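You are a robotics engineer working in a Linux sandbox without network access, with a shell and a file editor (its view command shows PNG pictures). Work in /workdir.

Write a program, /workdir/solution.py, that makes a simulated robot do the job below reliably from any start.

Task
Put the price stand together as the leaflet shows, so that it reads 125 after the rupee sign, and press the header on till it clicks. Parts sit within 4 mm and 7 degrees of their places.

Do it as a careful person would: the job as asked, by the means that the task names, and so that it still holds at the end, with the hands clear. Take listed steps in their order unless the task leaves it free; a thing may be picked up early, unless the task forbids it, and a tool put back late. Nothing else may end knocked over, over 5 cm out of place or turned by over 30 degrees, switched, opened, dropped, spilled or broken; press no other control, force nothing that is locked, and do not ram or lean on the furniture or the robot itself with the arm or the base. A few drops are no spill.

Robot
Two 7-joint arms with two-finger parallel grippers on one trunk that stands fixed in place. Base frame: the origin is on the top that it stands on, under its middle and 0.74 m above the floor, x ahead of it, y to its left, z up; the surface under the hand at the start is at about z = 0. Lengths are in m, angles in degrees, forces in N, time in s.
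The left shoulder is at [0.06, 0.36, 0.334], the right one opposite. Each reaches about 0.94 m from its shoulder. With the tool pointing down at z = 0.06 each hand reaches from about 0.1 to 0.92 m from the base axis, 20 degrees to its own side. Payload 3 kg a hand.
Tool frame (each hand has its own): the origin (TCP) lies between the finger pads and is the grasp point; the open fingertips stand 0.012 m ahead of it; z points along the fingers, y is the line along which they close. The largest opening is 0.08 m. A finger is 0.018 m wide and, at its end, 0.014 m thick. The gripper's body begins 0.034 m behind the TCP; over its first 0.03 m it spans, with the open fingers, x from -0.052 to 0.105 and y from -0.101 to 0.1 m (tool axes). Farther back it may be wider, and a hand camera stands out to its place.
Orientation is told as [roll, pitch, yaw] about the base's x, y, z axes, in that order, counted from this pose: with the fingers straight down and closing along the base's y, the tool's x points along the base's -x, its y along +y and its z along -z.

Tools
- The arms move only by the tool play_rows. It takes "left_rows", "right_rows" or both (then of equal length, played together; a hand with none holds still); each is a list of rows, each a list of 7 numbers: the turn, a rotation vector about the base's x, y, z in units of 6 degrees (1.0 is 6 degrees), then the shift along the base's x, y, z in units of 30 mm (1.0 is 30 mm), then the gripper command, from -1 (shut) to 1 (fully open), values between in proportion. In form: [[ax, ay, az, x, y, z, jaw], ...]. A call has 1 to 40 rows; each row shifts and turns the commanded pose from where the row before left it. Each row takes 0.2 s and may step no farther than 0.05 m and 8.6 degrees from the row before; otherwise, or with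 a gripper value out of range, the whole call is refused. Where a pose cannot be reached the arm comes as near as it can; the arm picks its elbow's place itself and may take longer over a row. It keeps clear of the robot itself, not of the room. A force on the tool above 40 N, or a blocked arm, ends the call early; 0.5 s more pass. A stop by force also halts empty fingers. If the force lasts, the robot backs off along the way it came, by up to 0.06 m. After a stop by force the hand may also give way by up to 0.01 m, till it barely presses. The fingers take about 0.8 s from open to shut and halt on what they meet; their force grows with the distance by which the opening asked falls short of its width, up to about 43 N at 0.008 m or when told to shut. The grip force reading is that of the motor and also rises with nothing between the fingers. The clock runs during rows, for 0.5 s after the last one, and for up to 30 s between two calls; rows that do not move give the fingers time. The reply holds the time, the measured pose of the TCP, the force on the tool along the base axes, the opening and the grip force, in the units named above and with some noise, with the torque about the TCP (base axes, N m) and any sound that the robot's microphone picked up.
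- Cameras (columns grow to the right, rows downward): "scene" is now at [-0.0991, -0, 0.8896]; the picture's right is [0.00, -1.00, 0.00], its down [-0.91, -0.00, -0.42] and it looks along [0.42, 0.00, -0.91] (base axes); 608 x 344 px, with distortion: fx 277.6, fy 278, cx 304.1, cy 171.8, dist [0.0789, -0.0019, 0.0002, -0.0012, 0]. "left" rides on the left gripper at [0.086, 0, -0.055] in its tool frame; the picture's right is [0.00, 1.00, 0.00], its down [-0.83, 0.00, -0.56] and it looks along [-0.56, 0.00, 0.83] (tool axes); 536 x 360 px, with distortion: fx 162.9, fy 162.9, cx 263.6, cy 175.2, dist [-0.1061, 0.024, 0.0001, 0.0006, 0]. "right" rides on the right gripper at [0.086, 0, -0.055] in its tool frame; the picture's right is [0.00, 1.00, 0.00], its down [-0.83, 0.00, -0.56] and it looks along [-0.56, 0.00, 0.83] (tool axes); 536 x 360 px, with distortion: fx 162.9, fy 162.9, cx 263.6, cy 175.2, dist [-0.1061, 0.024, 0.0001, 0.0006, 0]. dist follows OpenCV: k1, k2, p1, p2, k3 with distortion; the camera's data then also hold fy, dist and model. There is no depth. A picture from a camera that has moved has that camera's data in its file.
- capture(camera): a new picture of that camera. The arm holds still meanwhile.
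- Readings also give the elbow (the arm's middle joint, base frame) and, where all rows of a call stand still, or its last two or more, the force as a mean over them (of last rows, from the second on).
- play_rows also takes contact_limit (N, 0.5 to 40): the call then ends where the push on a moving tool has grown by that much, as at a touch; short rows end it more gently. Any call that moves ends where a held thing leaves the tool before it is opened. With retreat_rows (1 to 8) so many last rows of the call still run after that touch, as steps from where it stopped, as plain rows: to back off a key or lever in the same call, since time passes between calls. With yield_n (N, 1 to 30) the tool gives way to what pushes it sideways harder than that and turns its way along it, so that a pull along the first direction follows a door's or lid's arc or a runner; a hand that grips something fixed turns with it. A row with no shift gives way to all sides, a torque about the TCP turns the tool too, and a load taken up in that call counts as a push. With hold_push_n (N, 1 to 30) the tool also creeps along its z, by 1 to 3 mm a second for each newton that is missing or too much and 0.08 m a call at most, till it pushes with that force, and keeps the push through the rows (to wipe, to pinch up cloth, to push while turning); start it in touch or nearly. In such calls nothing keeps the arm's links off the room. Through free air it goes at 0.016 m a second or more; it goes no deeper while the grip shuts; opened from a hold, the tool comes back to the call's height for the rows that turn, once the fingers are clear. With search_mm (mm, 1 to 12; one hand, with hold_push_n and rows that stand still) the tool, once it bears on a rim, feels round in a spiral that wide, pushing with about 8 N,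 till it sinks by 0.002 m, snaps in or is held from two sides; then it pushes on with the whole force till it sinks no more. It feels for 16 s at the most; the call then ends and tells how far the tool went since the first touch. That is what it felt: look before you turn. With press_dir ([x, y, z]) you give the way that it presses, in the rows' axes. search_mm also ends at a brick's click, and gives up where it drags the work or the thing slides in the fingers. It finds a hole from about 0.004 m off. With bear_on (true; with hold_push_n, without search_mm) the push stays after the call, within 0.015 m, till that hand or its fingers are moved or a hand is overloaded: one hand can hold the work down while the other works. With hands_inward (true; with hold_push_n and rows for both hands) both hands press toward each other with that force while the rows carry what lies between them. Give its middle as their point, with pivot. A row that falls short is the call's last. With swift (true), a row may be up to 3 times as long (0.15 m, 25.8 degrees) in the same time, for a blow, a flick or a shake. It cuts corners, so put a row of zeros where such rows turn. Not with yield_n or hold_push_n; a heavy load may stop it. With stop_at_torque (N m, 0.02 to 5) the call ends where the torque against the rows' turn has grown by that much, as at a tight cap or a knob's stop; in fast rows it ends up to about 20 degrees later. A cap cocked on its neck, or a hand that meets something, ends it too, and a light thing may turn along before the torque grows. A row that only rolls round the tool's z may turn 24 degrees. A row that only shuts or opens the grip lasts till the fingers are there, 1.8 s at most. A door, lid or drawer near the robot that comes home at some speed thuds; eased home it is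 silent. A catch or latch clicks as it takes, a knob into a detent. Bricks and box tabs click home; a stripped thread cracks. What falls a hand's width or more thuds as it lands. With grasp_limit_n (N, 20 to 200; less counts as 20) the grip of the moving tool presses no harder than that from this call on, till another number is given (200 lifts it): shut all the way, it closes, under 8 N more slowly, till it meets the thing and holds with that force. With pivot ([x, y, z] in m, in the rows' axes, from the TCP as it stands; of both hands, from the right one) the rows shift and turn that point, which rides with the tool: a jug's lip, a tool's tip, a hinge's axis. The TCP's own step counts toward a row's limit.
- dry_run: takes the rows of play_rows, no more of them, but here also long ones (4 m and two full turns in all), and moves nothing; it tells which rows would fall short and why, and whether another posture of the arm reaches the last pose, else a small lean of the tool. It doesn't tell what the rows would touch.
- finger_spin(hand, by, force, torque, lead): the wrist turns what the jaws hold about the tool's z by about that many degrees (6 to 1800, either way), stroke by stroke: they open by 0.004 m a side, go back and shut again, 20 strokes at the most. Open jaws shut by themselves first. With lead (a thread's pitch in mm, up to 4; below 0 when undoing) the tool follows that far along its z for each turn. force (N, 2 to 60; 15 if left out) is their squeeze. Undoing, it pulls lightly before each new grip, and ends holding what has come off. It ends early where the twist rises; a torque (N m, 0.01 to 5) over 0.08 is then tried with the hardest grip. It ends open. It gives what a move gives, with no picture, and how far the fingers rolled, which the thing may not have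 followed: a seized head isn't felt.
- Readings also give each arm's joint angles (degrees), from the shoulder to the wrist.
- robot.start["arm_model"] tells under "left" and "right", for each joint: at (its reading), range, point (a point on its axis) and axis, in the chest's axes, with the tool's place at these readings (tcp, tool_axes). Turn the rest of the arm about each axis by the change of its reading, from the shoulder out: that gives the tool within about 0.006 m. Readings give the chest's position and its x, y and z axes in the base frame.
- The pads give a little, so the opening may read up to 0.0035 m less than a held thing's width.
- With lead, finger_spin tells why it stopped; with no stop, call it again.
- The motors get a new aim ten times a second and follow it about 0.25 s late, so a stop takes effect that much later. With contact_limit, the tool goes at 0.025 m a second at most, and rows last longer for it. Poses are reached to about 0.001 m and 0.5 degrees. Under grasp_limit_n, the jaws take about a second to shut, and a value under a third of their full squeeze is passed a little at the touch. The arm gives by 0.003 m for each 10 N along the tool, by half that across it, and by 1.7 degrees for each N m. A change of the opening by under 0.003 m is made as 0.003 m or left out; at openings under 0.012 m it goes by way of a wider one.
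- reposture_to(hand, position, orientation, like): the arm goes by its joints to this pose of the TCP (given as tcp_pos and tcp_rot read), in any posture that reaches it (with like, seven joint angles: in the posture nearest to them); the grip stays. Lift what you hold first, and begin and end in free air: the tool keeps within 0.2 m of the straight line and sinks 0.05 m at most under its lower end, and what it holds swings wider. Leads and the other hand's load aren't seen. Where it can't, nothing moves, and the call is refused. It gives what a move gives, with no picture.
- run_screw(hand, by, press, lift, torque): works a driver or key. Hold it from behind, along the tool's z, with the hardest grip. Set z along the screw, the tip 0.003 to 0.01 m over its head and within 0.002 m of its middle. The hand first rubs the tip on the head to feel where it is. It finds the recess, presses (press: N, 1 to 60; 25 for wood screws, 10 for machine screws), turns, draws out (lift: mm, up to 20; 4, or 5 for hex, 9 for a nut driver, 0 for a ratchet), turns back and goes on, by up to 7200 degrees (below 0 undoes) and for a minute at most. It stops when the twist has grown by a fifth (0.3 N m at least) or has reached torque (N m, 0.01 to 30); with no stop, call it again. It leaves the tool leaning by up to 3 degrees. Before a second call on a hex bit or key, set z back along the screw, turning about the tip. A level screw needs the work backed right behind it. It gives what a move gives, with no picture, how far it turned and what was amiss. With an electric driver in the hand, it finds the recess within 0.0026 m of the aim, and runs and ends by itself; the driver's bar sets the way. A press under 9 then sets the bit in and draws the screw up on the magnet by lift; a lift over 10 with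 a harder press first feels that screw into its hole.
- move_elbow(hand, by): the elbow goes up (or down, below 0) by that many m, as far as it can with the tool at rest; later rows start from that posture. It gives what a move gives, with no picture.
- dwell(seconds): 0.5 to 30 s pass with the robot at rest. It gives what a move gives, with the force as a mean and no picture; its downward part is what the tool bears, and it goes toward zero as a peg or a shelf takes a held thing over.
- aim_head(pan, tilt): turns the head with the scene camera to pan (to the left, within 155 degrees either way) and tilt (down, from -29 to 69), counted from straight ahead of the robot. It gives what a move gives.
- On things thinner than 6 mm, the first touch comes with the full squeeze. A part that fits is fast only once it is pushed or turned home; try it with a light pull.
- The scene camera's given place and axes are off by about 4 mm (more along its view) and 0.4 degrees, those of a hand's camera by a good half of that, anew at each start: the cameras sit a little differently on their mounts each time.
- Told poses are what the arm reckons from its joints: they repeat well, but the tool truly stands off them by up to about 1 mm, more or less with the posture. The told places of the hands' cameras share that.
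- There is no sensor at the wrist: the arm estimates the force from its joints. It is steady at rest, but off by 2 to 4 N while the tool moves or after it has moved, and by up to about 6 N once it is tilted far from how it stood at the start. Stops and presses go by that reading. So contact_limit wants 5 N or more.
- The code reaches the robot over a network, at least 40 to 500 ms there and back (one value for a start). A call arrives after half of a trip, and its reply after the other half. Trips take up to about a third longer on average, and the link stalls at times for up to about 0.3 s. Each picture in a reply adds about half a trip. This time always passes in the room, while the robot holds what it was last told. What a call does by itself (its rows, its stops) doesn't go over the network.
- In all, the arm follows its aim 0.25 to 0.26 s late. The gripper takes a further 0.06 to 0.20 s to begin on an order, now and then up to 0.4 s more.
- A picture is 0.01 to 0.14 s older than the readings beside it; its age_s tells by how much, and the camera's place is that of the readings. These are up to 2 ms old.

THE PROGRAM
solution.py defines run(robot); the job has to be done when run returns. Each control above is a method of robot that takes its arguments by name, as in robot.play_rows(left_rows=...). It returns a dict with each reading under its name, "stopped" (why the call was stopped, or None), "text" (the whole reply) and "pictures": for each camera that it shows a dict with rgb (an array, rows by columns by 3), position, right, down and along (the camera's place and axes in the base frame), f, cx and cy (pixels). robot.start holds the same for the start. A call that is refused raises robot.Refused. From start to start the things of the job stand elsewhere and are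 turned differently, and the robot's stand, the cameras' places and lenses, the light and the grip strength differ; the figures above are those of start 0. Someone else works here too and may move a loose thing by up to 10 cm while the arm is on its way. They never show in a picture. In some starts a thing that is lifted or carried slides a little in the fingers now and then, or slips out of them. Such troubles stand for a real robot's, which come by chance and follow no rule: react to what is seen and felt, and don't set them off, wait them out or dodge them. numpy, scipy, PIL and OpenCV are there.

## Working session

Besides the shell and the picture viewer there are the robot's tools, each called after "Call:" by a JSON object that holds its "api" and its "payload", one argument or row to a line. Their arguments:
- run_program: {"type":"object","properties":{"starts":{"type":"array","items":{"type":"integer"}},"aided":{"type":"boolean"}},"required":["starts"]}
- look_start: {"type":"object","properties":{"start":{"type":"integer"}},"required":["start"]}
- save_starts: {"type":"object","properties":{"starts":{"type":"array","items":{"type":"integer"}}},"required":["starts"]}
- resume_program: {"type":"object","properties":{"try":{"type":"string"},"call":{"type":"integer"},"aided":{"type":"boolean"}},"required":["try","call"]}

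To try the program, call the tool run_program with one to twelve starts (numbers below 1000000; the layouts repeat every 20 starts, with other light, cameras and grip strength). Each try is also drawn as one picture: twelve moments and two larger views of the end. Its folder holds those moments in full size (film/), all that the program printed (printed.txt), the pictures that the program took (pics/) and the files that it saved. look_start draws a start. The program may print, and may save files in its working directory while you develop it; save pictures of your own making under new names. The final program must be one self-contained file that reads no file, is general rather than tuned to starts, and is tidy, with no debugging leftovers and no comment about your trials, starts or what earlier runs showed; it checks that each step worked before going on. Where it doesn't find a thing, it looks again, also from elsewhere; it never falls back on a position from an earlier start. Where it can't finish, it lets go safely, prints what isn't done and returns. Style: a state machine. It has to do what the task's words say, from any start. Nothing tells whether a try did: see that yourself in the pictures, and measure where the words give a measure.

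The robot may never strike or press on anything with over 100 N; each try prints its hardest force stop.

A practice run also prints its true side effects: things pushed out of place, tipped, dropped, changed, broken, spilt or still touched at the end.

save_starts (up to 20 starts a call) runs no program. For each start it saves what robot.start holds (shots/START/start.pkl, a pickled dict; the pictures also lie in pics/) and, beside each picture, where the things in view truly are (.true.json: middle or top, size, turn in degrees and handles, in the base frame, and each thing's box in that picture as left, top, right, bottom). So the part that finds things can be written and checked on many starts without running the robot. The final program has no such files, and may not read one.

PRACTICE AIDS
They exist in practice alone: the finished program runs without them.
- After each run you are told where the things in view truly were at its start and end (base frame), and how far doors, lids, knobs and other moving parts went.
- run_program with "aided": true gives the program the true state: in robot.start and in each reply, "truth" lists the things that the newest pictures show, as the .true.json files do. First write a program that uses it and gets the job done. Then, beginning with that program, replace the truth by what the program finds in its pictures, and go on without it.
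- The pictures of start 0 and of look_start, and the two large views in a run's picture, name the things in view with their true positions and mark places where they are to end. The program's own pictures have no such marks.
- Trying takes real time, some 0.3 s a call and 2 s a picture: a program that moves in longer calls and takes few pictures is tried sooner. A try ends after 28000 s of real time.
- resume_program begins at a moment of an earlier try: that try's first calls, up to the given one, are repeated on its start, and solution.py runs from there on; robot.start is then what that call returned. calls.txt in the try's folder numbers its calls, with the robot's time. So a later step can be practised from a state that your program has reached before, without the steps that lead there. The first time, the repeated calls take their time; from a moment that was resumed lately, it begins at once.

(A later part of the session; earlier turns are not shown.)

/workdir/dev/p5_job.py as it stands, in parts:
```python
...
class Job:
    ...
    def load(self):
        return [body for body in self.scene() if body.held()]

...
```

```bash
cd /workdir && cat dev/p4_vision.py dev/p4b_search.py dev/debug.py
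```

```text
# ---------------------------------------------------------------- seeing

VIEW_SPREAD = spread(0.2, 0.2, 0.2, 0.04, 0.04, 0.04)     # of the told pose, between nearby views
BLEED = 0.22        # pixels by which a bright thing seems to reach into a dark one
CLEAR_ROWS = 0.77   # below this share of a picture the gripper's body fills it


def ramp(values, low, high):
    return np.clip((values - low) / (high - low), 0, 1)


def balanced(rgb):
    """The picture in units of the bright, nearly grey table top."""
    image = cv2.GaussianBlur(rgb.astype(np.float32), (0, 0), 0.6) + 3
    pixels = image[:int(0.6 * len(image)):3, ::3].reshape(-1, 3)
    tint = np.log(pixels / pixels.mean(1, keepdims=True))
    grey = np.zeros(3)
    for width in (0.25, 0.15, 0.1):
        miss = norm(tint - grey, axis=1)
        plain = pixels[miss <= max(width, np.percentile(miss, 10))]
        white = np.median(plain[plain.sum(1) >= np.median(plain.sum(1))], axis=0)
        grey = np.log(white / white.mean())
    return image / white


class View:
    """A picture of a hand camera, with the pose that the hand had."""

    def __init__(self, arm, picture):
        self.arm, self.fingers = arm, make_fingers(arm.width)
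        self.told_tool = camera_pose(picture) @ inv(arm.told_mount)
        self.error = np.zeros(6)
        self.mount_before = arm.mount_error, arm.mount_doubt
        self.focal = np.array([picture["f"], picture.get("fy", picture["f"])])
        self.centre = np.array([picture["cx"], picture["cy"]])
        self.lens = picture.get("dist", np.zeros(5))
        self.image = balanced(picture["rgb"])
        red, green, blue = np.log(self.image).transpose(2, 0, 1)
        warm, reddish = ramp(red - blue, 0.18, 0.3), ramp(red - green, 0.35, 0.5)
        yellowish = ramp(green - blue, 0.42, 0.55) * (1 - reddish)
        self.masks = {"red": warm * reddish, "yellow": warm * yellowish,
                      "wood": warm * (1 - reddish) * (1 - yellowish),
                      "dark": ramp(-green, 0.3, 0.6) * ramp(blue - red, -0.12, 0.0),
                      "white": ramp(green, -1.0, -0.7) * (1 - warm)}

    def tool(self):
        return self.told_tool @ nudge(self.error)

    def camera(self):
        return self.tool() @ self.arm.told_mount @ nudge(self.arm.mount_error)

    def project(self, points):
        local = carry(inv(self.camera()), points)
        depth = np.maximum(local[..., 2], 1e-4)
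        x, y = local[..., 0] / depth, local[..., 1] / depth
        square = np.minimum(x * x + y * y, 4.0)
        k1, k2, p1, p2, k3 = self.lens
        swell = 1 + square * (k1 + square * (k2 + square * k3))
        return self.centre + self.focal * np.stack([x * swell + 2 * p1 * x * y + p2 * (square + 2 * x * x),
                                                    y * swell + 2 * p2 * x * y + p1 * (square + 2 * y * y)], -1)

    def shows(self, pixels):
        rows, columns = self.image.shape[:2]
        return ((pixels > 6) & (pixels < (columns - 7, CLEAR_ROWS * rows))).all(-1)

    def read(self, pixels, image=None, mode=cv2.INTER_LINEAR):
        """Values at a two-dimensional array of pixels."""
        return cv2.remap(self.image if image is None else image, pixels.astype(np.float32), None, mode,
                         borderMode=cv2.BORDER_REPLICATE)

    def solids(self, scene):
        return [(body.pose(self.tool()), body.boxes) for body in scene] + [(self.tool(), self.fingers.boxes)]

    def unhidden(self, points, scene):
        """Which of the points the camera has in plain view."""
        eye = self.camera()[:3, 3]
        rays = points.reshape(-1, 3) - eye
        short = (1 - cast(eye, rays, self.solids(scene))[0]) * norm(rays, axis=1)
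        return self.shows(self.project(points)) & (short < 0.001).reshape(points.shape[:-1])


class Outline:
    """Points on those edges of a body that a view should show, each with room to both sides."""

    def __init__(self, view, body, scene, room):
        self.view, self.body = view, body
        place, eye = body.pose(view.tool()), view.camera()[:3, 3]
        ends = corners(body.boxes)[:, EDGES].reshape(-1, 2, 3)
        length = np.minimum(norm(np.diff(view.project(carry(place, ends)), axis=1)[:, 0], axis=1), 300)
        count = np.where(length > 4, np.clip((length - 3) / 3, 1, 40), 0).astype(int)
        edge = np.repeat(np.arange(len(ends)), count)
        order = np.arange(len(edge)) - np.repeat(np.cumsum(count) - count, count)
        share = (1.5 + (order + 0.5) * (length - 3)[edge] / count[edge]) / length[edge]
        along = ends[edge, 1] - ends[edge, 0]
        points = carry(place, ends[edge, 0] + share[:, None] * along)
        to_corner = np.minimum(share, 1 - share) * norm(along, axis=1)
        keep = view.shows(view.project(points)) & (to_corner > body.rounding[edge // 12])
        edge, points, along = edge[keep], points[keep], along[keep] @ place[:3, :3].T

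        pixels = view.project(points)
        slopes = np.stack([view.project(points + step) - pixels for step in 1e-5 * np.eye(3)], -1) / 1e-5
        across = np.einsum("nij,nj->ni", slopes, along)[:, ::-1] * (-1, 1)
        across /= norm(across, axis=1)[:, None] + 1e-12
        gain = np.einsum("ni,nij->nj", across, slopes)
        one_pixel = gain / (gain ** 2).sum(1)[:, None].clip(1e-9)

        rays = points - eye + np.array([-0.03, 0.03, -room, room])[:, None, None] * one_pixel
        reach, box, normal = cast(eye, rays.reshape(-1, 3), view.solids(scene))
        beyond = (reach.reshape(4, -1)[:2] - 1) * norm(points - eye, axis=1)
        box, normal = box.reshape(4, -1), normal.reshape(4, -1, 3)
        names = [colour for thing in scene + [view.fingers] for colour in thing.colours] + ["table"]
        colour = np.array(names)[box]
        own = sum(len(thing.boxes) for thing in scene[:scene.index(body)]) + edge // 12
        on_edge = ((box[:2] == own) & (np.abs(beyond) < 0.0006)).any(0) & (beyond > -0.0006).all(0)
        bold = colour[0] != colour[1]
        folded = (normal[0] * normal[1]).sum(1) < 0.5
        alone = ((colour[:2] == colour[2:]) & (np.abs(normal[:2] - normal[2:]).sum(2) < 0.3)).all(0)
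        keep = on_edge & (bold | folded) & alone & (colour != "robot").all(0)
        self.edge, self.across, self.gain, self.bold = edge[keep], across[keep], gain[keep], bold[keep]

        outward = (CORNERS[EDGES].sum(1) - 1)[self.edge % 12]
        grazed = np.abs(self.gain @ place[:3, :3]) * outward / norm(self.gain, axis=1)[:, None]
        rim = np.abs(np.sign(self.gain @ place[:3, :3] * outward).sum(1)) == 2
        inset = (np.where(rim[:, None], grazed, outward * 0.5 ** 0.5) - outward) @ place[:3, :3].T
        self.points = points[keep] + body.rounding[self.edge // 12, None] * inset
        self.pixels = view.project(self.points)
        self.vague = np.where(rim & self.bold, 0.1 * MM, 0.25 * MM + 0.1 * body.rounding[self.edge // 12])

    def measure(self, reach):
        """How far across the nearest clear edge lies from each point, in pixels, and its contrast."""
        if not len(self.edge):
            return np.zeros(0), np.zeros(0)
        steps = np.arange(-reach - 0.75, reach + 0.8, 0.25)
        line = self.pixels[:, None] + steps[:, None] * self.across[:, None]
        side = (self.across[:, ::-1] * (-1, 1))[:, None]
        profile = sum(self.view.read(line + k * side, mode=cv2.INTER_CUBIC) for k in (-1, 0, 1)) / 3
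        slope = norm(profile[:, 4:] - profile[:, :-4], axis=2)
        before, here, after, steps = slope[:, :-2], slope[:, 1:-1], slope[:, 2:], steps[3:-3]
        merit = np.where((here >= before) & (here > after), here * np.exp(-(steps / reach) ** 2), 0)
        best = np.arange(len(merit)), merit.argmax(1)
        bend = np.minimum(before[best] - 2 * here[best] + after[best], -1e-6)
        offset = steps[best[1]] + np.clip(0.125 * (before[best] - after[best]) / bend, -0.25, 0.25)
        light = profile.mean(2)
        rise = ((light[:, 4:] - light[:, :-4]) / (light[:, 2:-2] + 0.05))[:, 1:-1][best]
        return offset + BLEED * self.bold * np.clip(2 * rise, -1, 1), np.where(merit[best] > 0, here[best], 0)


def response(points, gain, place):
    """How gain . point grows with a small shift and turn of the pose that carries the points."""
    return np.hstack([gain @ place[:3, :3], np.cross(points - place[:3, 3], gain) @ place[:3, :3]])


def fit(views, bodies, scene, reaches=(3, 2, 1.5)):
    """Move the bodies, the views and the camera's mount till the outlines lie on the pictured edges."""
    arm = views[0].arm
    free = views + bodies
    slot = {thing: slice(6 * k + 6, 6 * k + 12) for k, thing in enumerate(free)}
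    apart = [norm(difference(view.told_tool, views[-1].told_tool) * (1, 1, 1, 0.1, 0.1, 0.1)) for view in views]
    spreads = np.concatenate([np.ones(6)] + [VIEW_SPREAD * (0.6 + 8 * length) for length in apart]
                             + [body.play for body in bodies])
    prior = np.diag(spreads ** -2)
    mount_before, doubt_before = views[0].mount_before
    prior[:6, :6] = inv(doubt_before)

    for reach in reaches:
        slopes, misses, weights = [], [], []
        for view, body in itertools.product(views, bodies):
            outline = Outline(view, body, scene, min(reach, 2.5))
            points, gain = outline.points, outline.gain
            slope = np.zeros((len(points), len(prior)))
            slope[:, :6] = -response(points, gain, view.camera())
            if not body.held():
                slope[:, slot[view]] = -response(points, gain, view.tool())
            for link in body.chain():
                if link in slot:
                    slope[:, slot[link]] = response(points, gain, link.pose(view.tool()) @ link.pivot)
            miss, contrast = outline.measure(reach)
            shared = 0.12 ** 2 + (outline.vague * norm(gain, axis=1)) ** 2
            variance = 0.25 ** 2 + shared * np.bincount(outline.edge)[outline.edge]
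            slopes.append(slope)
            misses.append(miss)
            weights.append(ramp(contrast, 0.03, 0.1) / variance)
        slope, miss, weight = np.vstack(slopes), np.concatenate(misses), np.concatenate(weights)
        errors = np.concatenate([arm.mount_error - mount_before] + [thing.error for thing in free])
        change = np.zeros(len(prior))
        for tolerance in np.geomspace(reach, max(0.5, reach / 4), 6):
            trust = weight / (1 + ((slope @ change - miss) / tolerance) ** 2)
            stiffness = slope.T @ (slope * trust[:, None]) + prior
            change = np.linalg.solve(stiffness, slope.T @ (trust * miss) - prior @ errors)
        arm.mount_error = arm.mount_error + change[:6]
        for thing in free:
            thing.error = thing.error + change[slot[thing]]
    arm.mount_doubt = inv(stiffness)[:6, :6] + np.diag((0.04 * MOUNT_SPREAD) ** 2)


def trial(views, body, scene, seat, play, reaches):
    """Fit a body from this seat in its parent, changing nothing: its support, and where it came to lie."""
    with unchanged([body, views[0].arm] + views):
        body.put(body.parent, seat, play, body.pivot[:3, 3])
        fit(views, [body], scene, reaches)
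        return support(views, body, scene), body.in_parent()


def support(views, body, scene):
    """The share of a body's outline that lies on an edge in the pictures; the newest one must agree."""
    found = []
    for view in views:
        outline = Outline(view, body, scene, 1.5)
        miss, contrast = outline.measure(1.5)
        found.append(((np.abs(miss) < 0.8) & (contrast > 0.04))[outline.bold])
    return min(np.concatenate(found + [np.zeros(5)]).mean(), np.append(found[-1], np.ones(8)).mean() + 0.15)


def scan(view, body, scene, start, drops, rolls=(0.0,)):
    """How well the picture shows the body at each drop and roll from a pose in its parent, and those poses."""
    seats = [start @ body.pivot @ pose((0, 0, -drop), roll=roll) @ inv(body.pivot)
             for drop, roll in itertools.product(drops, rolls)]
    with unchanged([body]):
        body.seat, body.error = start, np.zeros(6)
        outline, place = Outline(view, body, scene, 1.0), body.pose(view.tool())
    if not len(outline.edge):
        return np.zeros(len(seats)), seats
    moves = place @ inv(start) @ np.array(seats) @ inv(place)
    pixels = view.project(outline.points @ moves[:, :3, :3].transpose(0, 2, 1) + moves[:, None, :3, 3])
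    along = outline.across[:, ::-1] * (-1, 1)
    step = sum(view.read(pixels + k * along + outline.across) - view.read(pixels + k * along - outline.across)
               for k in (-1, 0, 1)) / 3
    contrast = norm(step, axis=2) * view.shows(pixels)
    telling = np.minimum(np.abs(outline.gain @ place[:3, 2]) * MM, 0.4) / np.bincount(outline.edge)[outline.edge] ** 0.8
    return (contrast / (contrast + 0.05)) @ telling / telling.sum(), seats


def span(reach, step):
    return np.arange(-round(reach / step), round(reach / step) + 1) * step


# The strokes of each sign, in millimetres to the right of the tile's middle and above its underside.
SIGNS = {
    "rupee": [[(-11, 45), (12, 45)], [(-11, 36), (12, 36)],
              [(-4, 45), (2, 43), (3, 36), (1, 30), (-4, 27), (-9, 26), (5, 12)]],
    "1": [[(-7, 37), (2, 46), (2, 12)]],
    "2": [[(-10, 37), (-7, 43), (0, 46), (7, 43), (10, 37), (7, 30), (-9, 12), (11, 12)]],
    "3": [[(-9, 41), (-5, 45), (0, 46), (6, 44), (9, 38), (6, 32), (-2, 30), (6, 28), (10, 21), (7, 14),
           (0, 12), (-7, 14), (-11, 19)]],
    "5": [[(10, 45), (-7, 45), (-8, 31), (-2, 34), (5, 32), (9, 27), (9, 19), (5, 13), (-1, 11), (-7, 14),
           (-10, 19)]],
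    "7": [[(-11, 45), (10, 45), (-3, 12)]],
}


def read_sign(views, tile, scene):
    """How well the tile's front matches each of SIGNS, from -1 to 1, in the view that shows it best."""
    right, up = np.meshgrid(np.arange(-15, 16), np.arange(12, 50))
    face = np.stack([np.full(right.shape, -2.5), -right, up], -1) * MM
    best, scores = 0.0, np.zeros(len(SIGNS))
    for view in views:
        points = carry(tile.pose(view.tool()), face)
        seen, pixels = view.unhidden(points, scene), view.project(points)
        stretch = np.linalg.svd([pixels[19, 16] - pixels[19, 15], pixels[20, 15] - pixels[19, 15]])[1]
        if seen.mean() < 0.7 or stretch[1] * seen.mean() ** 3 <= best:
            continue
        best = stretch[1] * seen.mean() ** 3
        light = view.read(pixels, mode=cv2.INTER_CUBIC).mean(2)
        ink = (1 - light / cv2.blur(cv2.dilate(light, np.ones((5, 15))), (9, 9)))[seen]
        for k, strokes in enumerate(SIGNS.values()):
            drawn = np.zeros((46, 39), np.float32)
            cv2.polylines(drawn, [np.add(line, (19, -8)).astype(np.int32) for line in strokes], False, 1, 3)
            drawn = cv2.GaussianBlur(drawn, (0, 0), 1.5)
            scores[k] = max(np.corrcoef(drawn[row:row + 38, column:column + 31][seen], ink)[0, 1]
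                            for row in range(1, 8) for column in range(2, 7))
    return np.nan_to_num(scores)


CELL = 0.003
< truncated lines 275-302 >
... > 0) & (outside < 0.02)
        scores.append(sum(cv2.filter2D(image, -1, (sign * part / part.sum()).astype(np.float32)) / 2
                          for image, part, sign in ((inside, core, 1), (around, band, -1))))
    best, angle = np.max(scores, 0), np.argmax(scores, 0)
    places = []
    while len(places) < 3 and best.max() > 0.3:
        cell = np.unravel_index(best.argmax(), best.shape)
        places.append(pose(TABLE[cell], headings[angle[cell]]))
        best[norm(TABLE - TABLE[cell], axis=-1) < 0.06] = 0
    return places


# ---------------------------------------------------------------- searching for a fallen part

def fresh_edges(view, scene):
    """Per pixel, the edges that no known thing explains, as a vector of twice their angle."""
    right, down = (cv2.Sobel(view.image, -1, *axis, scale=1 / 8) for axis in ((1, 0), (0, 1)))
    doubled = np.stack([(right ** 2 - down ** 2).sum(2), 2 * (right * down).sum(2)], -1)
    doubled = cv2.GaussianBlur(doubled, (0, 0), 0.8)
    doubled /= norm(doubled, axis=2, keepdims=True) + 0.04 ** 2
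    for body in scene:
        outline = Outline(view, body, scene, 0.5)
        dashes = outline.pixels[:, None] + outline.across[:, None, ::-1] * [(-4, 4), (4, -4)]
        cv2.polylines(doubled, list(np.round(dashes).astype(np.int32)), False, (0, 0), 5)
    doubled[int(CLEAR_ROWS * len(doubled)):] = doubled[:4] = doubled[:, :4] = doubled[:, -4:] = 0
    return doubled


def hull_corners(body, places):
    return np.einsum("nij,bkj->nbki", places[:, :3, :3], corners(body.hull)) + places[:, None, None, :3, 3]


def likeness(views, edges, body, places):
    """How well the body's hull at each of many poses matches the edges and the colours in the views."""
    points, total, weight = hull_corners(body, places), 0, 0
    for view, field in zip(views, edges):
        eye = np.einsum("nji,nj->ni", places[:, :3, :3], view.camera()[:3, 3] - places[:, :3, 3])[:, None]
        beyond = (eye > body.hull[:, :, 1]) * 1 - (eye < body.hull[:, :, 0])
        facing = (beyond[:, :, None] * (CORNERS[EDGES].sum(1) - 1) > 0).any(-1)
        pixels = view.project(points).astype(np.float32)
        start, along = pixels[:, :, EDGES[:, 0]], pixels[:, :, EDGES[:, 1]] - pixels[:, :, EDGES[:, 0]]
        line = start[..., None, :] + along[..., None, :] * np.linspace(0.1, 0.9, 5, dtype=np.float32)[:, None]
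        seen = view.read(line.reshape(len(places), -1, 2), field).reshape(line.shape)
        x, y, length = along[..., :1], along[..., 1:], norm(along, axis=-1) + 1e-3
        merit = ((seen[..., 0] * (y * y - x * x) - seen[..., 1] * 2 * x * y) / length[..., None] ** 2).clip(-0.2, 0.8)
        merit = merit.mean(-1)
        inner = 0.7 * line[..., 2, :] + 0.3 * pixels.mean(2, keepdims=True)
        for box, colour in zip(range(len(body.hull)), (body.colours[0], body.colours[-1])):
            if colour in view.masks:
                merit[:, box] += 0.4 * view.read(inner[:, box], view.masks[colour])
        total = total + (merit * facing * length ** 0.7).sum((1, 2))
        weight = weight + (facing * length ** 0.7).sum((1, 2))
    return total / weight


def best_unlike(body, places, scores, count, apart):
    """The indices of the best poses whose hulls differ by this much."""
    shapes = np.sort(hull_corners(body, places), axis=2).reshape(len(places), -1)
    left, chosen = np.argsort(-scores), []
    while len(left) and len(chosen) < count:
        chosen.append(left[0])
        left = left[np.abs(shapes[left] - shapes[left[0]]).max(1) > apart]
    return chosen


def resting_places(views, body, scene, near, scatter):
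    """Poses in which a part may have come to rest after a fall from this one: random guesses, bettered in rounds."""
    random, count = np.random.default_rng(round(scatter / MM)), 80000
    middle, sharp = body.middle[:3, 3], [fresh_edges(view, scene) for view in views]

    def lowest(places):
        return hull_corners(body, places)[..., 2].min((1, 2))

    def rate(places):
        batches = np.array_split(places, len(places) // 4000 + 1)
        afloat = np.maximum(0, np.abs(lowest(places) - 0.02) - 0.022)
        to_base = norm(np.abs((places @ body.middle)[:, :2, 3]) - np.abs(views[0].arm.shoulder[:2]), axis=1)
        return (np.concatenate([likeness(views, edges, body, batch) for batch in batches])
                - 20 * afloat - 20 * np.maximum(0, 0.12 - to_base))

    upright = random.random(count) < 0.25
    yaw = np.where(upright, heading(near) + random.normal(0, 15, count), random.uniform(0, 360, count))
    pitch = np.where(upright, 0, random.choice((-90, 90), count)) + random.normal(0, 18, count)
    places = np.tile(np.eye(4), (count, 1, 1))
    places[:, :3, :3] = Rotation.from_euler("ZYX", np.c_[yaw, pitch, random.normal(0, 8, count)], True).as_matrix()
    places[:, :3, 3] = near[:3, 3] - places[:, :3, :3] @ middle
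    places[:, :2, 3] += random.normal(0, 1, (count, 2)) * np.where(upright, scatter / 3, scatter)[:, None]
    places[:, 2, 3] += random.choice((0, 0, 0.018, 0.018, 0.039), count) - lowest(places)
    for blur, rounds, keep in ((4.0, 12, 400), (2.5, 30, 80), (1.2, 60, 12)):
        edges = [(1 + 0.6 * blur) * cv2.GaussianBlur(field, (0, 0), blur) for field in sharp]
        scores = rate(places)
        chosen = np.argsort(-scores)[:2000]
        places, scores = places[chosen], scores[chosen]
        for _ in range(rounds):
            steps = random.normal(0, blur, (len(places), 6)) * random.uniform(0, 1.5, (len(places), 1))
            others = places.copy()
            others[:, :3, :3] = Rotation.from_rotvec(1.5 * DEG * steps[:, 3:]).as_matrix() @ places[:, :3, :3]
            others[:, :3, 3] += (places - others)[:, :3, :3] @ middle + MM * steps[:, :3]
            other_scores = rate(others)
            places[other_scores > scores] = others[other_scores > scores]
            scores = np.maximum(scores, other_scores)
        chosen = best_unlike(body, places, scores, keep, 0.005)
        places, scores = places[chosen], scores[chosen]
    return places, scores


def find_fallen(views, body, scene, near, scatter):
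    """The support and the pose of the likeliest place of a part that fell from this pose, the right way round."""
    sign = np.array([name == body.name for name in SIGNS])

    def settle(place):
        return trial(views, body, scene + [body], place, ASTRAY, (3, 2, 1.5, 1.5))

    def possible(place):
        return (gap(body, place, TABLE_TOP, pose()) > -0.004 and
                all(gap(body, place, other, other.pose()) > (-0.005 if other.parent else -0.014) for other in scene))

    def lettering(place):
        body.put(None, place, ASTRAY)
        scores = read_sign(views, body, scene + [body]) if sign.any() else sign
        return scores @ sign - 0.6 if scores.any() else 0.0

    def unlikeness(place):
        return norm(place[:3, 3] - near[:3, 3] * (1, 1, 0)) - 0.005 * np.trace(place[:3, :3].T @ near[:3, :3])

    body.put(None, None, ASTRAY, body.middle[:3, 3])
    guesses, scores = resting_places(views, body, scene, near, scatter)
    fits = [(*settle(guess), score) for guess, score in zip(guesses, scores)]
    quality, place, _ = max(fits, key=lambda entry: possible(entry[1]) * (entry[0] + entry[2]))
    flips = pose(), pose(yaw=180), pose(pitch=180), pose(roll=180)
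    ways = [settle(way) for way in sorted((place @ body.middle @ flip @ inv(body.middle) for flip in flips),
                                          key=unlikeness)]
    with unchanged([body]):
        merits = np.array([quality + lettering(way) for quality, way in ways])
    quality, place = ways[np.argmax(merits > merits.max() - (0.25 if ways[0][1][2, 2] > 0.7 else 0.05))]
    return quality * possible(place), place




# ======================= DEV ONLY =======================
import pickle, time, traceback, re as _re
np.set_printoptions(precision=2, suppress=True, linewidth=200)
_NAMES={'foot':'price stand foot','stem':'square stem','frame':'price frame','header':'offer header','rupee':'rupee sign tile','1':'figure one tile','2':'figure two tile','5':'figure five tile','3':'figure three tile','7':'figure seven tile','parts holder':'parts holder','tile holder':'tile holder'}
U=np.array([1e3,1e3,1e3,57.3,57.3,57.3])
class _Rec:
    def __init__(s,robot):
        s._r=robot; s.start=robot.start; s.Refused=robot.Refused; s.calls=[]; s.truth={}; s.t=0; s.f=open('log.txt','w')
    def log(s,*a): print('%3d %6.1f'%(len(s.calls),s.t),*a,file=s.f,flush=True)
    def __getattr__(s,name):
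        def call(**kw):
            try: r=getattr(s._r,name)(**kw)
            except s.Refused as e:
                s.calls.append((name,kw,'REFUSED '+str(e))); s.log('   REFUSED',name,e); raise
            s.calls.append((name,kw,r)); s.t=r.get('t',s.t)
            if name=='capture' and r.get('truth'):
                t=r['truth']; s.truth={x['name']:x for x in (t['things'] if isinstance(t,dict) else t)}
            extra=[l for l in r['text'].split('\n') if not _re.match(r'(t|left_[\w ]+|right_[\w ]+|chest [\w]+|head pan, tilt|truth):',l) and 'joints allow' not in l and not l.startswith('stops so far')]
            extra=[l.replace('the force on the tool changed by as much as was asked','touch').split('; the commanded pose now lies')[0] for l in extra]
            if name=='dry_run':
                if 'every row' not in r['text']: s.log('   dry',_re.sub(r'; another.*|.*fall short: row [\d, ]*','',r['text'].replace('\n',' '))[:90])
            elif name!='capture' and ((r['stopped'] and 'contact_limit' not in kw) or any('touch' not in l for l in extra)): s.log('   !!',name,{k:v for k,v in kw.items() if 'rows' not in k},'STOP' if r['stopped'] else '',' | '.join(extra)[:260])
            return r
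        return call
def _wrap(cls,name,after=None,before=None):
    f=getattr(cls,name)
    def g(self,*a,**k):
        if before: before(self,*a)
        r=f(self,*a,**k)
        if after: after(self,r,*a)
        return r
    g.__name__=name; setattr(cls,name,g)
def _off(job,b):
    t=job.robot.truth.get(_NAMES.get(b.name))
    if not t: return ''
    P=b.pose(); c=carry(P,[0,0,b.height/2])
    return 'T%s/%.1f/t%s'%(((c-t['centre'])*1e3).round(1),wrap(heading(P)-t['yaw']-90,90),t['tilt'])
def _track(job,r,*roots):
    sc=job.scene(); out=[]
    show=list(roots)+([job.part] if job.todo and job.todo[0] in job.parts else [])+([job.kind.carrier] if job.todo and job.foot in roots else [])
    for b in dict.fromkeys(show):
        if b.known(): out.append('%s s%.2f %s %s'%(b.name[:6],support(job.views,b,sc),'' if b.parent is None else (b.error*U).round(1),_off(job,b)))
    job.robot.log('  track',r,len(job.views),' ; '.join(out))
    if _HOOK: _HOOK(job,roots)
_HOOK=None
_wrap(Job,'track',_track)
_wrap(Job,'home_in',lambda j,r,goal,tip,*a: j.robot.log('  home_in',r,(difference(goal@pose(tip),j.arm.pose@pose(tip))*U).round(2),'F',j.arm.force))
_wrap(Job,'push_down',lambda j,r,st,force: j.robot.log('  pushed',force,'h=%.2f'%(j.height_over_seat()*1e3),'over mouth %.2f'%((j.height_over_seat()-j.kind.depth)*1e3),'F',j.arm.force))
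_fs=Job.follow_slide
def _follow(j):
    a=j.part.in_parent(); s=j.part.seat; _fs(j)
    if j.part.seat is not s: j.robot.log('  SLIDE',j.part.name,(difference(a,j.part.in_parent())*U).round(1),_off(j,j.part))
Job.follow_slide=_follow
_wrap(Job,'note_grip',lambda j,r,p: j.robot.log('  noted',(difference(j._g,j.gripped)*U).round(1),_off(j,j.part),'s%.2f'%support(j.views,j.part,j.scene())),before=lambda j,p: setattr(j,'_g',j.gripped))
_wrap(Job,'shift_thing',lambda j,r,root,shift: j.robot.log('  slide',root.name,(shift*1e3).round(),r,(j.slid[root]*1e3).round()))
_wrap(Job,'outlook',lambda j,r,names: j.robot.log('  outlook',r) if len(names)>1 and not any(f.name=='rated_shifts' for f in traceback.extract_stack()) else None)
_su=support
def support(views,body,scene):
    r=_su(views,body,scene); f=traceback.extract_stack()[-2]
    if f.name in('check','look_down'): views[0].arm.robot.log('  seen',f.name,body.name,'%.2f'%r,'z %.1f'%(body.seat[2,3]*1e3))
    return r
_tr=trial
def trial(views,body,scene,seat,play,reaches):
    r=_tr(views,body,scene,seat,play,reaches)
    if r[0]<0.8 and not any(f.name in('find_fallen','locate_held_out') for f in traceback.extract_stack()): views[0].arm.robot.log('  trial',body.name,'%.2f'%r[0],(r[1][:3,3]*1e3).round(1))
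    return r
_wrap(Arm,'grip',lambda a,r,w: a.robot.log('  grip',round(w,3),a.width,'F',a.force))
_wrap(Job,'first_in_reach',lambda j,r,b,*a: j.robot.log('  plan',j.arm.side[0],b.name,r and 'c%.1f %s y%d l%d %d>%d'%(r.cost,(r.grip[:3,3]*1e3).round(),round(heading(r.grip@FINGERS_DOWN)),round(np.degrees(np.arcsin(-r.grip[2,0]))),round(heading(r.turn_from)),round(heading(r.turn_to)))))
_rs=read_sign
def read_sign(views,tile,scene):
    m=_rs(views,tile,scene); views[0].arm.robot.log('  sign',list(SIGNS)[m.argmax()],np.sort(m)[-2:].round(2)); return m
def _diff(j):
    t=j.robot.truth
    try: T=lambda b:(carry(b.pose(),[0,0,b.height/2])-t[_NAMES[b.name]]['centre'])*1e3; d=T(j.part)-T(j.kind.carrier)
    except KeyError: return '?'
    fw=-j.arm.pose[:3,0]*(1,1,0); fw/=norm(fw); return (np.array([fw,np.cross([0,0,1],fw),[0,0,1]])@d).round(1)
for _n in [n for n in 'begin swap_arms survey read_tiles choose make_room pick lost carry align insert press release check arrange back_off finish put_back give_up search drag take_up take_over lay_back'.split() if hasattr(Job,n)]:
    def _b(j,*a,_n=_n):
        h=' h=%.1f F=%s w=%.1f'%(j.height_over_seat()*1e3,j.arm.force,j.arm.width*1e3) if j.load() and j.todo else ''
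        j.robot.log(_n.upper(),j.todo[:1],j.arm.side[0],h,'D %s mount %s'%(_diff(j),(j.arm.mount_error*U).round(2)) if _n in('insert',) else '')
    _wrap(Job,_n,before=_b)
_run=run
def run(robot):
    rec=_Rec(robot); t0=time.time()
    try: _run(rec)
    except Exception:
        rec.log(traceback.format_exc()); print("CRASH",traceback.format_exc().splitlines()[-1][:80])
    finally:
        rec.log('END cpu %.0f'%(time.time()-t0))
        if type(robot).__name__!='Fake':
            for c in rec.calls:
                if isinstance(c[2],dict):
                    for p in c[2].get('pictures',{}).values(): p['rgb']=int(p['rgb'].sum())
            pickle.dump(dict(start=rec.start,calls=rec.calls),open('rec.pkl','wb'))
_ff=find_fallen
def find_fallen(views,body,scene,near,scatter):
    q,P=_ff(views,body,scene,near,scatter); rb=views[0].arm.robot; t=rb.truth.get(_NAMES[body.name])
    rb.log('  found q%.2f'%q,None if P is None else ((P@body.middle)[:3,3]*1e3).round(1),None if P is None else 'tilt %d up%d'%(np.degrees(np.arccos(P[2,2])),P[2,0]<0),'truth',t and (t['centre'],t['tilt']))
    return q,P
_wrap(Job,'take_hold',lambda j,r,thing,kind,plan: j.robot.log('  hold',r,(difference(thing.pose()@plan.turn_from@plan.grip,j.arm.pose)*U).round(1),'w%.1f'%(j.arm.width*1e3)) if thing.parent is None else None)
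_wrap(Job,'ways_out',lambda j,r: j.robot.log('  ways',[[int(v) for v in s[:2]*1e3] for s in r[:4]]))
```

```bash
cd /workdir && ls runs | tail -15 && cat dev/lg.sh dev/pics.py && W=200 dev/lg.sh 029 'DROP|DRAG|TAKE|LAY|found|plan|hold |dry|!!|ways|noted|seen' | awk '/start152/,/start16/' | tail -50
```

```text
026_start164
026_start171
026_start177
027_start140
027_start151
027_start152
027_start164
027_start171
027_start177
028_start164
029_start140
029_start152
029_start164
029_start177
030_start177
#!/bin/bash
# lg.sh RUN [grep pattern]
for d in /workdir/runs/*$1*; do echo "== $d"; sed '/Traceback/,$d' $d/log.txt | grep -E "${2:-.}" | sed 's/np.float64//; s/  */ /g' | cut -c1-${W:-210}; done
"""pics.py RUN call..: the pictures taken at or before these calls (call:count), upside down"""
import sys,glob,pickle,os,cv2,numpy as np
ims=[]
for a in sys.argv[1:]:
    if '_' in a:
        f=sorted(glob.glob(f'/workdir/runs/*{a}*/rec.pkl'))[-1]; calls=pickle.load(open(f,'rb'))['calls']
        P=[p for p in sorted(glob.glob(f[:-7]+'pics/*.png'),key=lambda n:int(os.path.basename(n).split('_')[0])) if not os.path.basename(p).startswith('000_')]
        idx=[i+1 for i,c in enumerate(calls) if c[0]=='capture']; continue
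    c,n=(list(map(int,a.split(':')))+[1])[:2]; k=sum(i<=c for i in idx)
    for j in range(k-n,k):
        im=cv2.imread(P[j])[:290][::-1,::-1]; im=np.clip(im*(230/np.percentile(im,99.5)),0,255).astype(np.uint8).copy(); cv2.putText(im,str(idx[j]),(5,18),0,.6,(0,255,0),2); ims.append(im)
while len(ims)%3: ims.append(ims[0]*0)
cv2.imwrite('/tmp/a.png',np.vstack([np.hstack(ims[i:i+3]) for i in range(0,len(ims),3)]))
244 374.5 plan l frame c0.8 [ 0. 0. 68.] y-90 l0 0>0
253 393.2 hold True [-0.5 0.5 0.2 -0.1 0.2 0.1] w14.1
261 408.9 noted [ 0.6 -0. 1.6 0.1 1. 0.1] T[-0.5 0.3 -0.5]/-0.0/t1 s0.92
282 437.6 seen check frame 0.97 z 64.8
299 467.8 plan r header c0.3 [ 0. 0. 50.] y90 l0 0>0
305 474.8 seen look_down header 0.96 z 18.0
310 480.8 noted [-0.4 0. 0.1 -0.1 -0. 0. ] T[-1.2 1.1 0.3]/0.6/t0 s0.76
313 485.5 !! play_rows {} heard: thud
313 485.5 DROP header
334 508.2 found q0.99 [321.4 262.1 32.6] tilt 76 up1 truth ([0.322, 0.262, 0.033], 77)
335 508.2 plan r header c1.2 [-16. 85. 13.] y90 l0 0>0
335 508.2 TAKE_UP ['header'] r 
341 526.0 seen look_down header 0.97 z 24.4
344 531.0 hold False [-9.6 -0.8 38.8 -0.2 0.1 -0.3] w44.8
363 551.1 found q0.94 [317.6 262.1 32.1] tilt 77 up1 truth ([0.318, 0.262, 0.032], 78)
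364 551.1 plan r header c1.4 [-16. 85. 13.] y90 l0 0>0
364 551.1 TAKE_UP ['header'] r 
369 568.5 !! play_rows {} right hand out of reach, approached as far as the arm can: row 2 (row 2: the arm would meet the robot's body; short by 0.004 m and 0.0 degrees)
370 568.5 seen look_down header 0.97 z 24.6
374 574.6 !! play_rows {} right hand out of reach, approached as far as the arm can: row 1 (row 1: the arm would meet the robot's body; short by 0.022 m and 0.0 degrees)
374 574.6 hold False [-3. -0.2 17.3 0.3 -0. 0. ] w44.8
393 595.1 found q0.95 [317.2 261.9 31.5] tilt 77 up1 truth ([0.318, 0.262, 0.032], 78)
394 595.1 dry (row 7: the arm would meet the robot's body; short by 0.005 m and 0.0 degrees
395 595.1 plan r header c2.1 [-16. 70. 13.] y90 l0 0>0
395 595.1 TAKE_UP ['header'] r 
401 612.6 seen look_down header 0.97 z 24.1
405 618.7 hold False [-7.7 -0.9 38.6 0.2 -0.2 -0.2] w44.8
424 639.1 found q0.99 [317.5 263.2 31.9] tilt 77 up1 truth ([0.318, 0.263, 0.032], 78)
425 639.1 dry (row 7: the arm would meet the robot's body; short by 0.003 m and 0.0 degrees
426 639.1 plan r header c2.1 [-16. 70. 13.] y90 l0 0>0
426 639.1 TAKE_UP ['header'] r 
432 657.7 seen look_down header 0.97 z 24.6
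436 663.5 hold False [-8.7 -0.9 38. -0. -0.3 -0.1] w44.8
455 683.4 found q0.97 [317.3 263.2 31.9] tilt 77 up1 truth ([0.318, 0.263, 0.032], 78)
456 683.4 dry (row 6: the arm would meet the robot's body; short by 0.006 m and 0.0 degrees
457 683.4 plan r header c2.1 [-16. 70. 13.] y90 l0 0>0
457 683.4 TAKE_UP ['header'] r 
463 701.3 seen look_down header 0.97 z 24.3
466 706.1 hold False [-8. -0.9 38.6 -0.1 0. -0.1] w44.8
485 726.2 found q0.95 [317.4 263.8 31.9] tilt 77 up1 truth ([0.318, 0.263, 0.032], 78)
486 726.2 dry (row 7: the arm would meet the robot's body; short by 0.006 m and 0.0 degrees
487 726.2 plan r header c2.1 [-16. 70. 13.] y90 l0 0>0
487 726.2 TAKE_UP ['header'] r 
493 743.6 seen look_down header 0.97 z 24.5
497 749.7 hold False [-8.2 -1.4 38.2 -0.1 -0.3 -0.5] w44.8
516 770.2 found q0.96 [314.5 263.7 31.2] tilt 78 up1 truth ([0.315, 0.263, 0.031], 79)
517 770.2 dry (row 6: the arm would meet the robot's body; short by 0.032 m and 0.0 degrees
518 770.2 plan r header c2.2 [-16. 70. 13.] y90 l0 0>0
518 770.2 TAKE_UP ['header'] r 
== /workdir/runs/029_start164
```

```bash
cd /workdir && python dev/pics.py 029_start152 334:3 341:3 && ls runs/029_start152 runs/029_start152/film && python - <<'E'
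import pickle,numpy as np
c=pickle.load(open('/workdir/runs/029_start152/rec.pkl','rb'))['calls']
for i in (340,341,342,343,401,402,403,404):
    n,k,r=c[i]
    print(i+1,n,{a:(b if 'rows' not in a else len(b)) for a,b in k.items()}, r.get('right_tcp_pos'),r.get('right_tcp_rot'),r.get('right_contact_force'),r.get('right_moment'),r.get('stopped'))
E
```

```text
runs/029_start152:
calls.txt
film
film.png
log.txt
pics
printed.txt
rec.pkl
solution.py

runs/029_start152/film:
00_0s.png
01_37s.png
02_61s.png
03_99s.png
04_126s.png
05_185s.png
06_230s.png
07_332s.png
08_414s.png
09_577s.png
10_694s.png
11_780s.png
341 capture {'camera': 'right'} None None None None None
342 play_rows {'right_rows': 1} [0.2845, 0.3454, 0.0774] [-13.9, -0.3, 93.4] [2.1, 1.2, 1.8] [-0.06, 0.28, -0.18] None
343 play_rows {'right_rows': 7, 'contact_limit': 8} [0.2901, 0.3458, 0.0516] [-13.3, -0.6, 93.5] [0.9, 2.4, 1.7] [-0.38, 0.1, -0.04] stopped in row 7 (right hand): the force on the tool changed by as much as was asked; the commanded pose now lies on the row's line, as far along as the tool got
344 play_rows {'right_rows': 1} [0.2821, 0.3451, 0.0815] [-13.1, -0.1, 93.0] [1.3, 0.8, 0.8] [-0.17, 0.08, -0.06] None
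402 play_rows {'right_rows': 1} [0.279, 0.3293, 0.0764] [-12.5, -0.2, 94.3] [0.7, 1.2, 1.2] [-0.14, 0.14, -0.08] None
403 play_rows {'right_rows': 7, 'contact_limit': 8} [0.2847, 0.3302, 0.0492] [-12.0, 0.2, 94.9] [0.3, -0.2, 4.6] [-0.14, 0.33, 0.08] None
404 play_rows {'right_rows': 13, 'contact_limit': 6} [0.2843, 0.3302, 0.0489] [-11.7, 0.1, 95.1] [1.5, 0.8, 1.2] [-0.15, 0.26, 0.03] stopped in row 5 (right hand): the force on the tool changed by as much as was asked; the commanded pose now lies on the row's line, as far along as the tool got
405 play_rows {'right_rows': 1} [0.2788, 0.3294, 0.0806] [-12.1, -0.3, 94.5] [1.0, 1.7, 1.3] [-0.26, 0.09, 0.03] None
```

View /tmp/a.png

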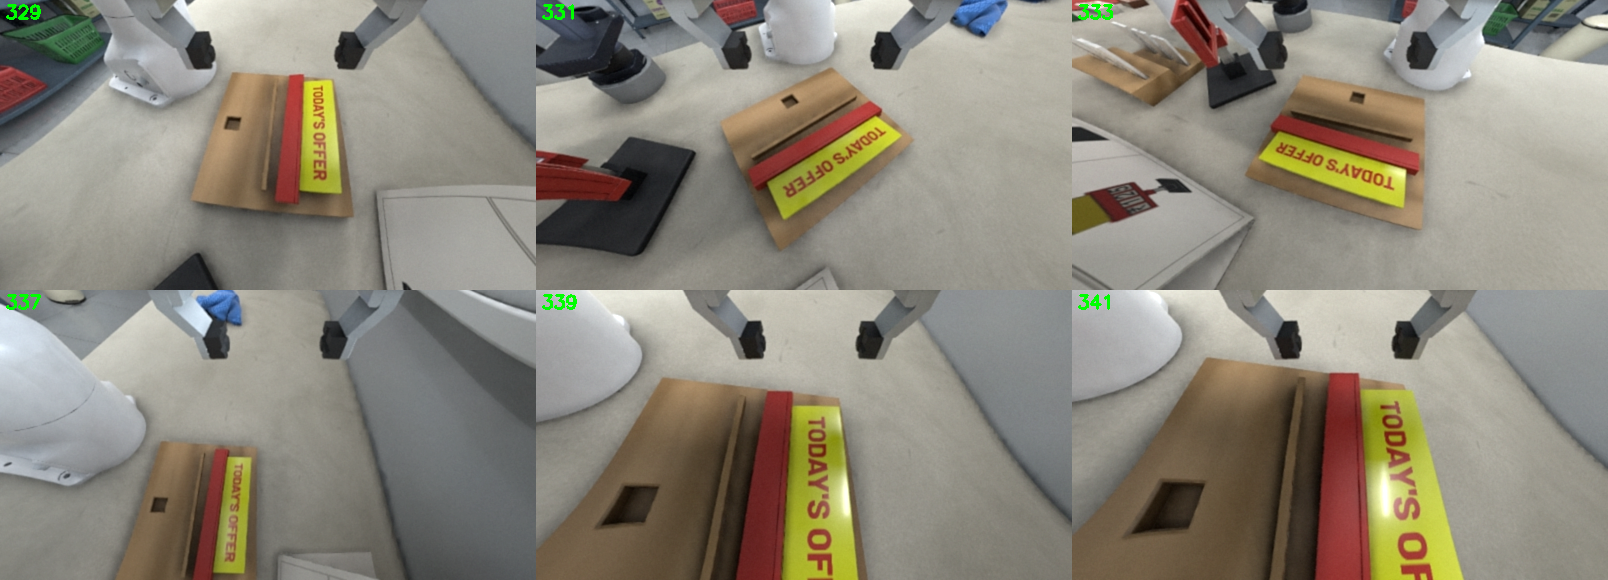

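```bash
cd /workdir && cat dev/replay.py dev/stray2.py; sed -n 275,303p dev/p4_vision.py
```

```text
"""replay.py RUN [calls at which to draw the fit ...]: feeds the recorded replies to the present code"""
import sys,os,pickle,glob
src=''.join(open(f'/workdir/dev/{f}.py').read() for f in('p1_geo','p2_arm','p3_model','p4_vision','p4b_search','p5_job','debug'))
open('/tmp/src.py','w').write(src); exec(compile(src,'/tmp/src.py','exec'))
o=open('/workdir/dev/off.py').read(); exec(o[o.index('def overlay'):])
class Done(BaseException): pass
class Fake:
    replay=True
    class Refused(Exception): pass
    def __init__(s,run,stop=1e9):
        f=sorted(glob.glob(f'/workdir/runs/*{run}*/rec.pkl'))[-1]; s.pics=sorted(glob.glob(f[:-7]+'pics/*.png'),key=lambda n:int(os.path.basename(n).split('_')[0])); s.pics=[p for p in s.pics if not os.path.basename(p).startswith('000_')]
        d=pickle.load(open(f,'rb')); s.start=d['start']; s.calls=d['calls']; s.i=0; s.stop=stop
    def __getattr__(s,name):
        def call(**kw):
            if s.i>=min(len(s.calls),s.stop): raise Done
            j=s.i
            if name=='capture':
                while j<len(s.calls) and s.calls[j][0]!='capture': j+=1
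                if j>=len(s.calls): raise Done
            elif s.calls[j][0]!=name:
                if name=='dry_run': return dict(text='every row is in reach')
                while s.calls[j][0]=='dry_run': j+=1
                if s.calls[j][0]!=name: return s.last
            s.i=j+1; r=s.calls[j][2]
            if isinstance(r,str): raise s.Refused(r)
            if name=='capture':
                k=sum(c[0]=='capture' for c in s.calls[:j]); rgb=cv2.imread(s.pics[k])[...,::-1].copy(); cam,p=list(r['pictures'].items())[0]
                assert int(rgb.sum())==p['rgb'],(k,s.pics[k]); r=dict(r,pictures={cam:dict(p,rgb=rgb)})
            if 'left_width' in r: s.last=r
            return r
        return call
if __name__=='__main__':
    at=[int(a) for a in sys.argv[2:]]; F=Fake(sys.argv[1],max(at)+1 if at else 1e9); ims=[]; os.chdir('/tmp')
    def hook(job,roots):
        if F.i in at: ims.extend(overlay(v,job.scene(),job.scene())[:,270:-270] for v in job.views[-3:])
    _HOOK=hook
    try: run(F)
    except Done: pass
    if ims: sheet(ims,3)
"""offline: find each dropped part, then list the grips"""
import sys,os; flt=sys.argv[1:]; __name__='m'
exec(open('/workdir/dev/stray.py').read())
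class R: pass
r=R(); r.start=pickle.load(open('/workdir/shots/0/start.pkl','rb'))
cache=pickle.load(open('/tmp/found.pkl','rb')) if os.path.exists('/tmp/found.pkl') else {}
def show(p): return p and 'c%.1f %s'%(p.cost,(p.grip[:3,3]*1e3).round())
for tag,d,views,scene,earlier in cases(flt):
    j=Job(r); views[0].arm.shoulder=j.arm.shoulder; name=d['name']
    for tile,n in zip(j.tiles,['5','rupee','7','2','3','1']): tile.name=n; j.parts[n]=tile
    for b in j.bodies:
        P=d['scene'].get(b.name)
        if b in j.roots: b.put(None,P,ON_TABLE)
        else: b.put(None if P is None else j.board,None if P is None else inv(d['scene']['parts holder'])@P,IN_HOLDER)
    j.todo=[name]; part=j.part; near=pose(d['at'],heading(d['home']))@pose((0,0,-0.066)); t=time.time()
    if tag not in cache:
        for scatter,_ in SEARCHES[:2]:
            q,P=find_fallen(views,part,j.scene()+earlier,near,scatter); print('q%.2f'%q,end=' ')
            if q>part.least_support+0.15: break
            P=None
        cache[tag]=P; pickle.dump(cache,open('/tmp/found.pkl','wb'))
    P=cache[tag]
    if P is None: print(tag,'not found'); continue
    part.put(None,P,ASTRAY); c=carry(P,[0,0,part.height/2]); tr=d['truth'][NAMES[name]]
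    print('%-11s'%tag,(c*1e3).round(),(c-tr['centre'])*1e3,'t%d/%d up%d'%(np.degrees(np.arccos(P[2,2])),tr['tilt'],-P[2,0]>0),end=' ')
    earlier.append(make(name)); earlier[-1].put(None,P,ASTRAY)
    for n in ORDER[:ORDER.index(name)]: j.parts[n].put(j.kinds[n].carrier,j.kinds[n].seat,IN_SOCKET)
    for arm,other in((j.arm,j.idle),(j.idle,j.arm)):
        part.put(None,P,ASTRAY); j.other_hand=[]
        a=next(j.plans(arm,part,j.kind),None); b=next(j.plans(arm,part,LYING[name]),None); c=None
        if b:
            T=arm.offering(b.grip)[1]; part.put(None,T@inv(b.grip),ASTRAY); j.other_hand=[make_hand(),make_fingers(LYING[name].thickness)]
            for s in j.other_hand: s.put(None,T,ASTRAY)
            c=next(j.plans(other,part,j.kind),None)
        print('|',arm.side[0].upper(),'top',show(a),'side',show(b),'take',show(c),end=' ')
    print('%.0fs'%(time.time()-t),flush=True)
TABLE = np.stack(np.meshgrid(np.arange(-0.05, 0.7, CELL), np.arange(-0.65, 0.75, CELL), [0.0],
                             indexing="ij"), -1)[:, :, 0]


def map_from_above(views, height, value, held):
    """The mean of value(masks) over the views, on a level grid; 0 where none sees it."""
    total, count = 0, 0
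    for view in views:
        points = TABLE + (0, 0, height)
        seen = np.repeat(np.repeat(view.unhidden(points[::3, ::3], held), 3, 0), 3, 1)
        seen = seen[:TABLE.shape[0], :TABLE.shape[1]]
        total = total + seen * view.read(view.project(points), value(view.masks))
        count = count + seen
    return (total / np.maximum(count, 1)).astype(np.float32)


def likely_places(views, body, headings, held):
    """Poses on the table where the colour has the body's size and shape, the best first."""
    colour, size = body.colours[0], body.boxes[:, :2, 1].max(0)
    height = body.boxes[:2, 2, 1].mean() if colour == "wood" else body.boxes[0, 2, 1]
    inside = map_from_above(views, height, lambda m: 2 * m[colour] + m["red"] + m["yellow"] - 1, held)
    around = map_from_above(views, height, lambda m: 2 * m[colour] - 1, held)
    steps = np.arange(-60, 61) * CELL
    grid = np.stack(np.meshgrid(steps, steps, indexing="ij"), -1)
    scores = []
    for angle in headings:
        outside = (np.abs(grid @ pose(yaw=angle)[:2, :2]) - size).max(-1)
        core, band = (outside < 0) & (outside > -0.025), (outside > 0) & (outside < 0.02)
        scores.append(sum(cv2.filter2D(image, -1, (sign * part / part.sum()).astype(np.float32)) / 2
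```

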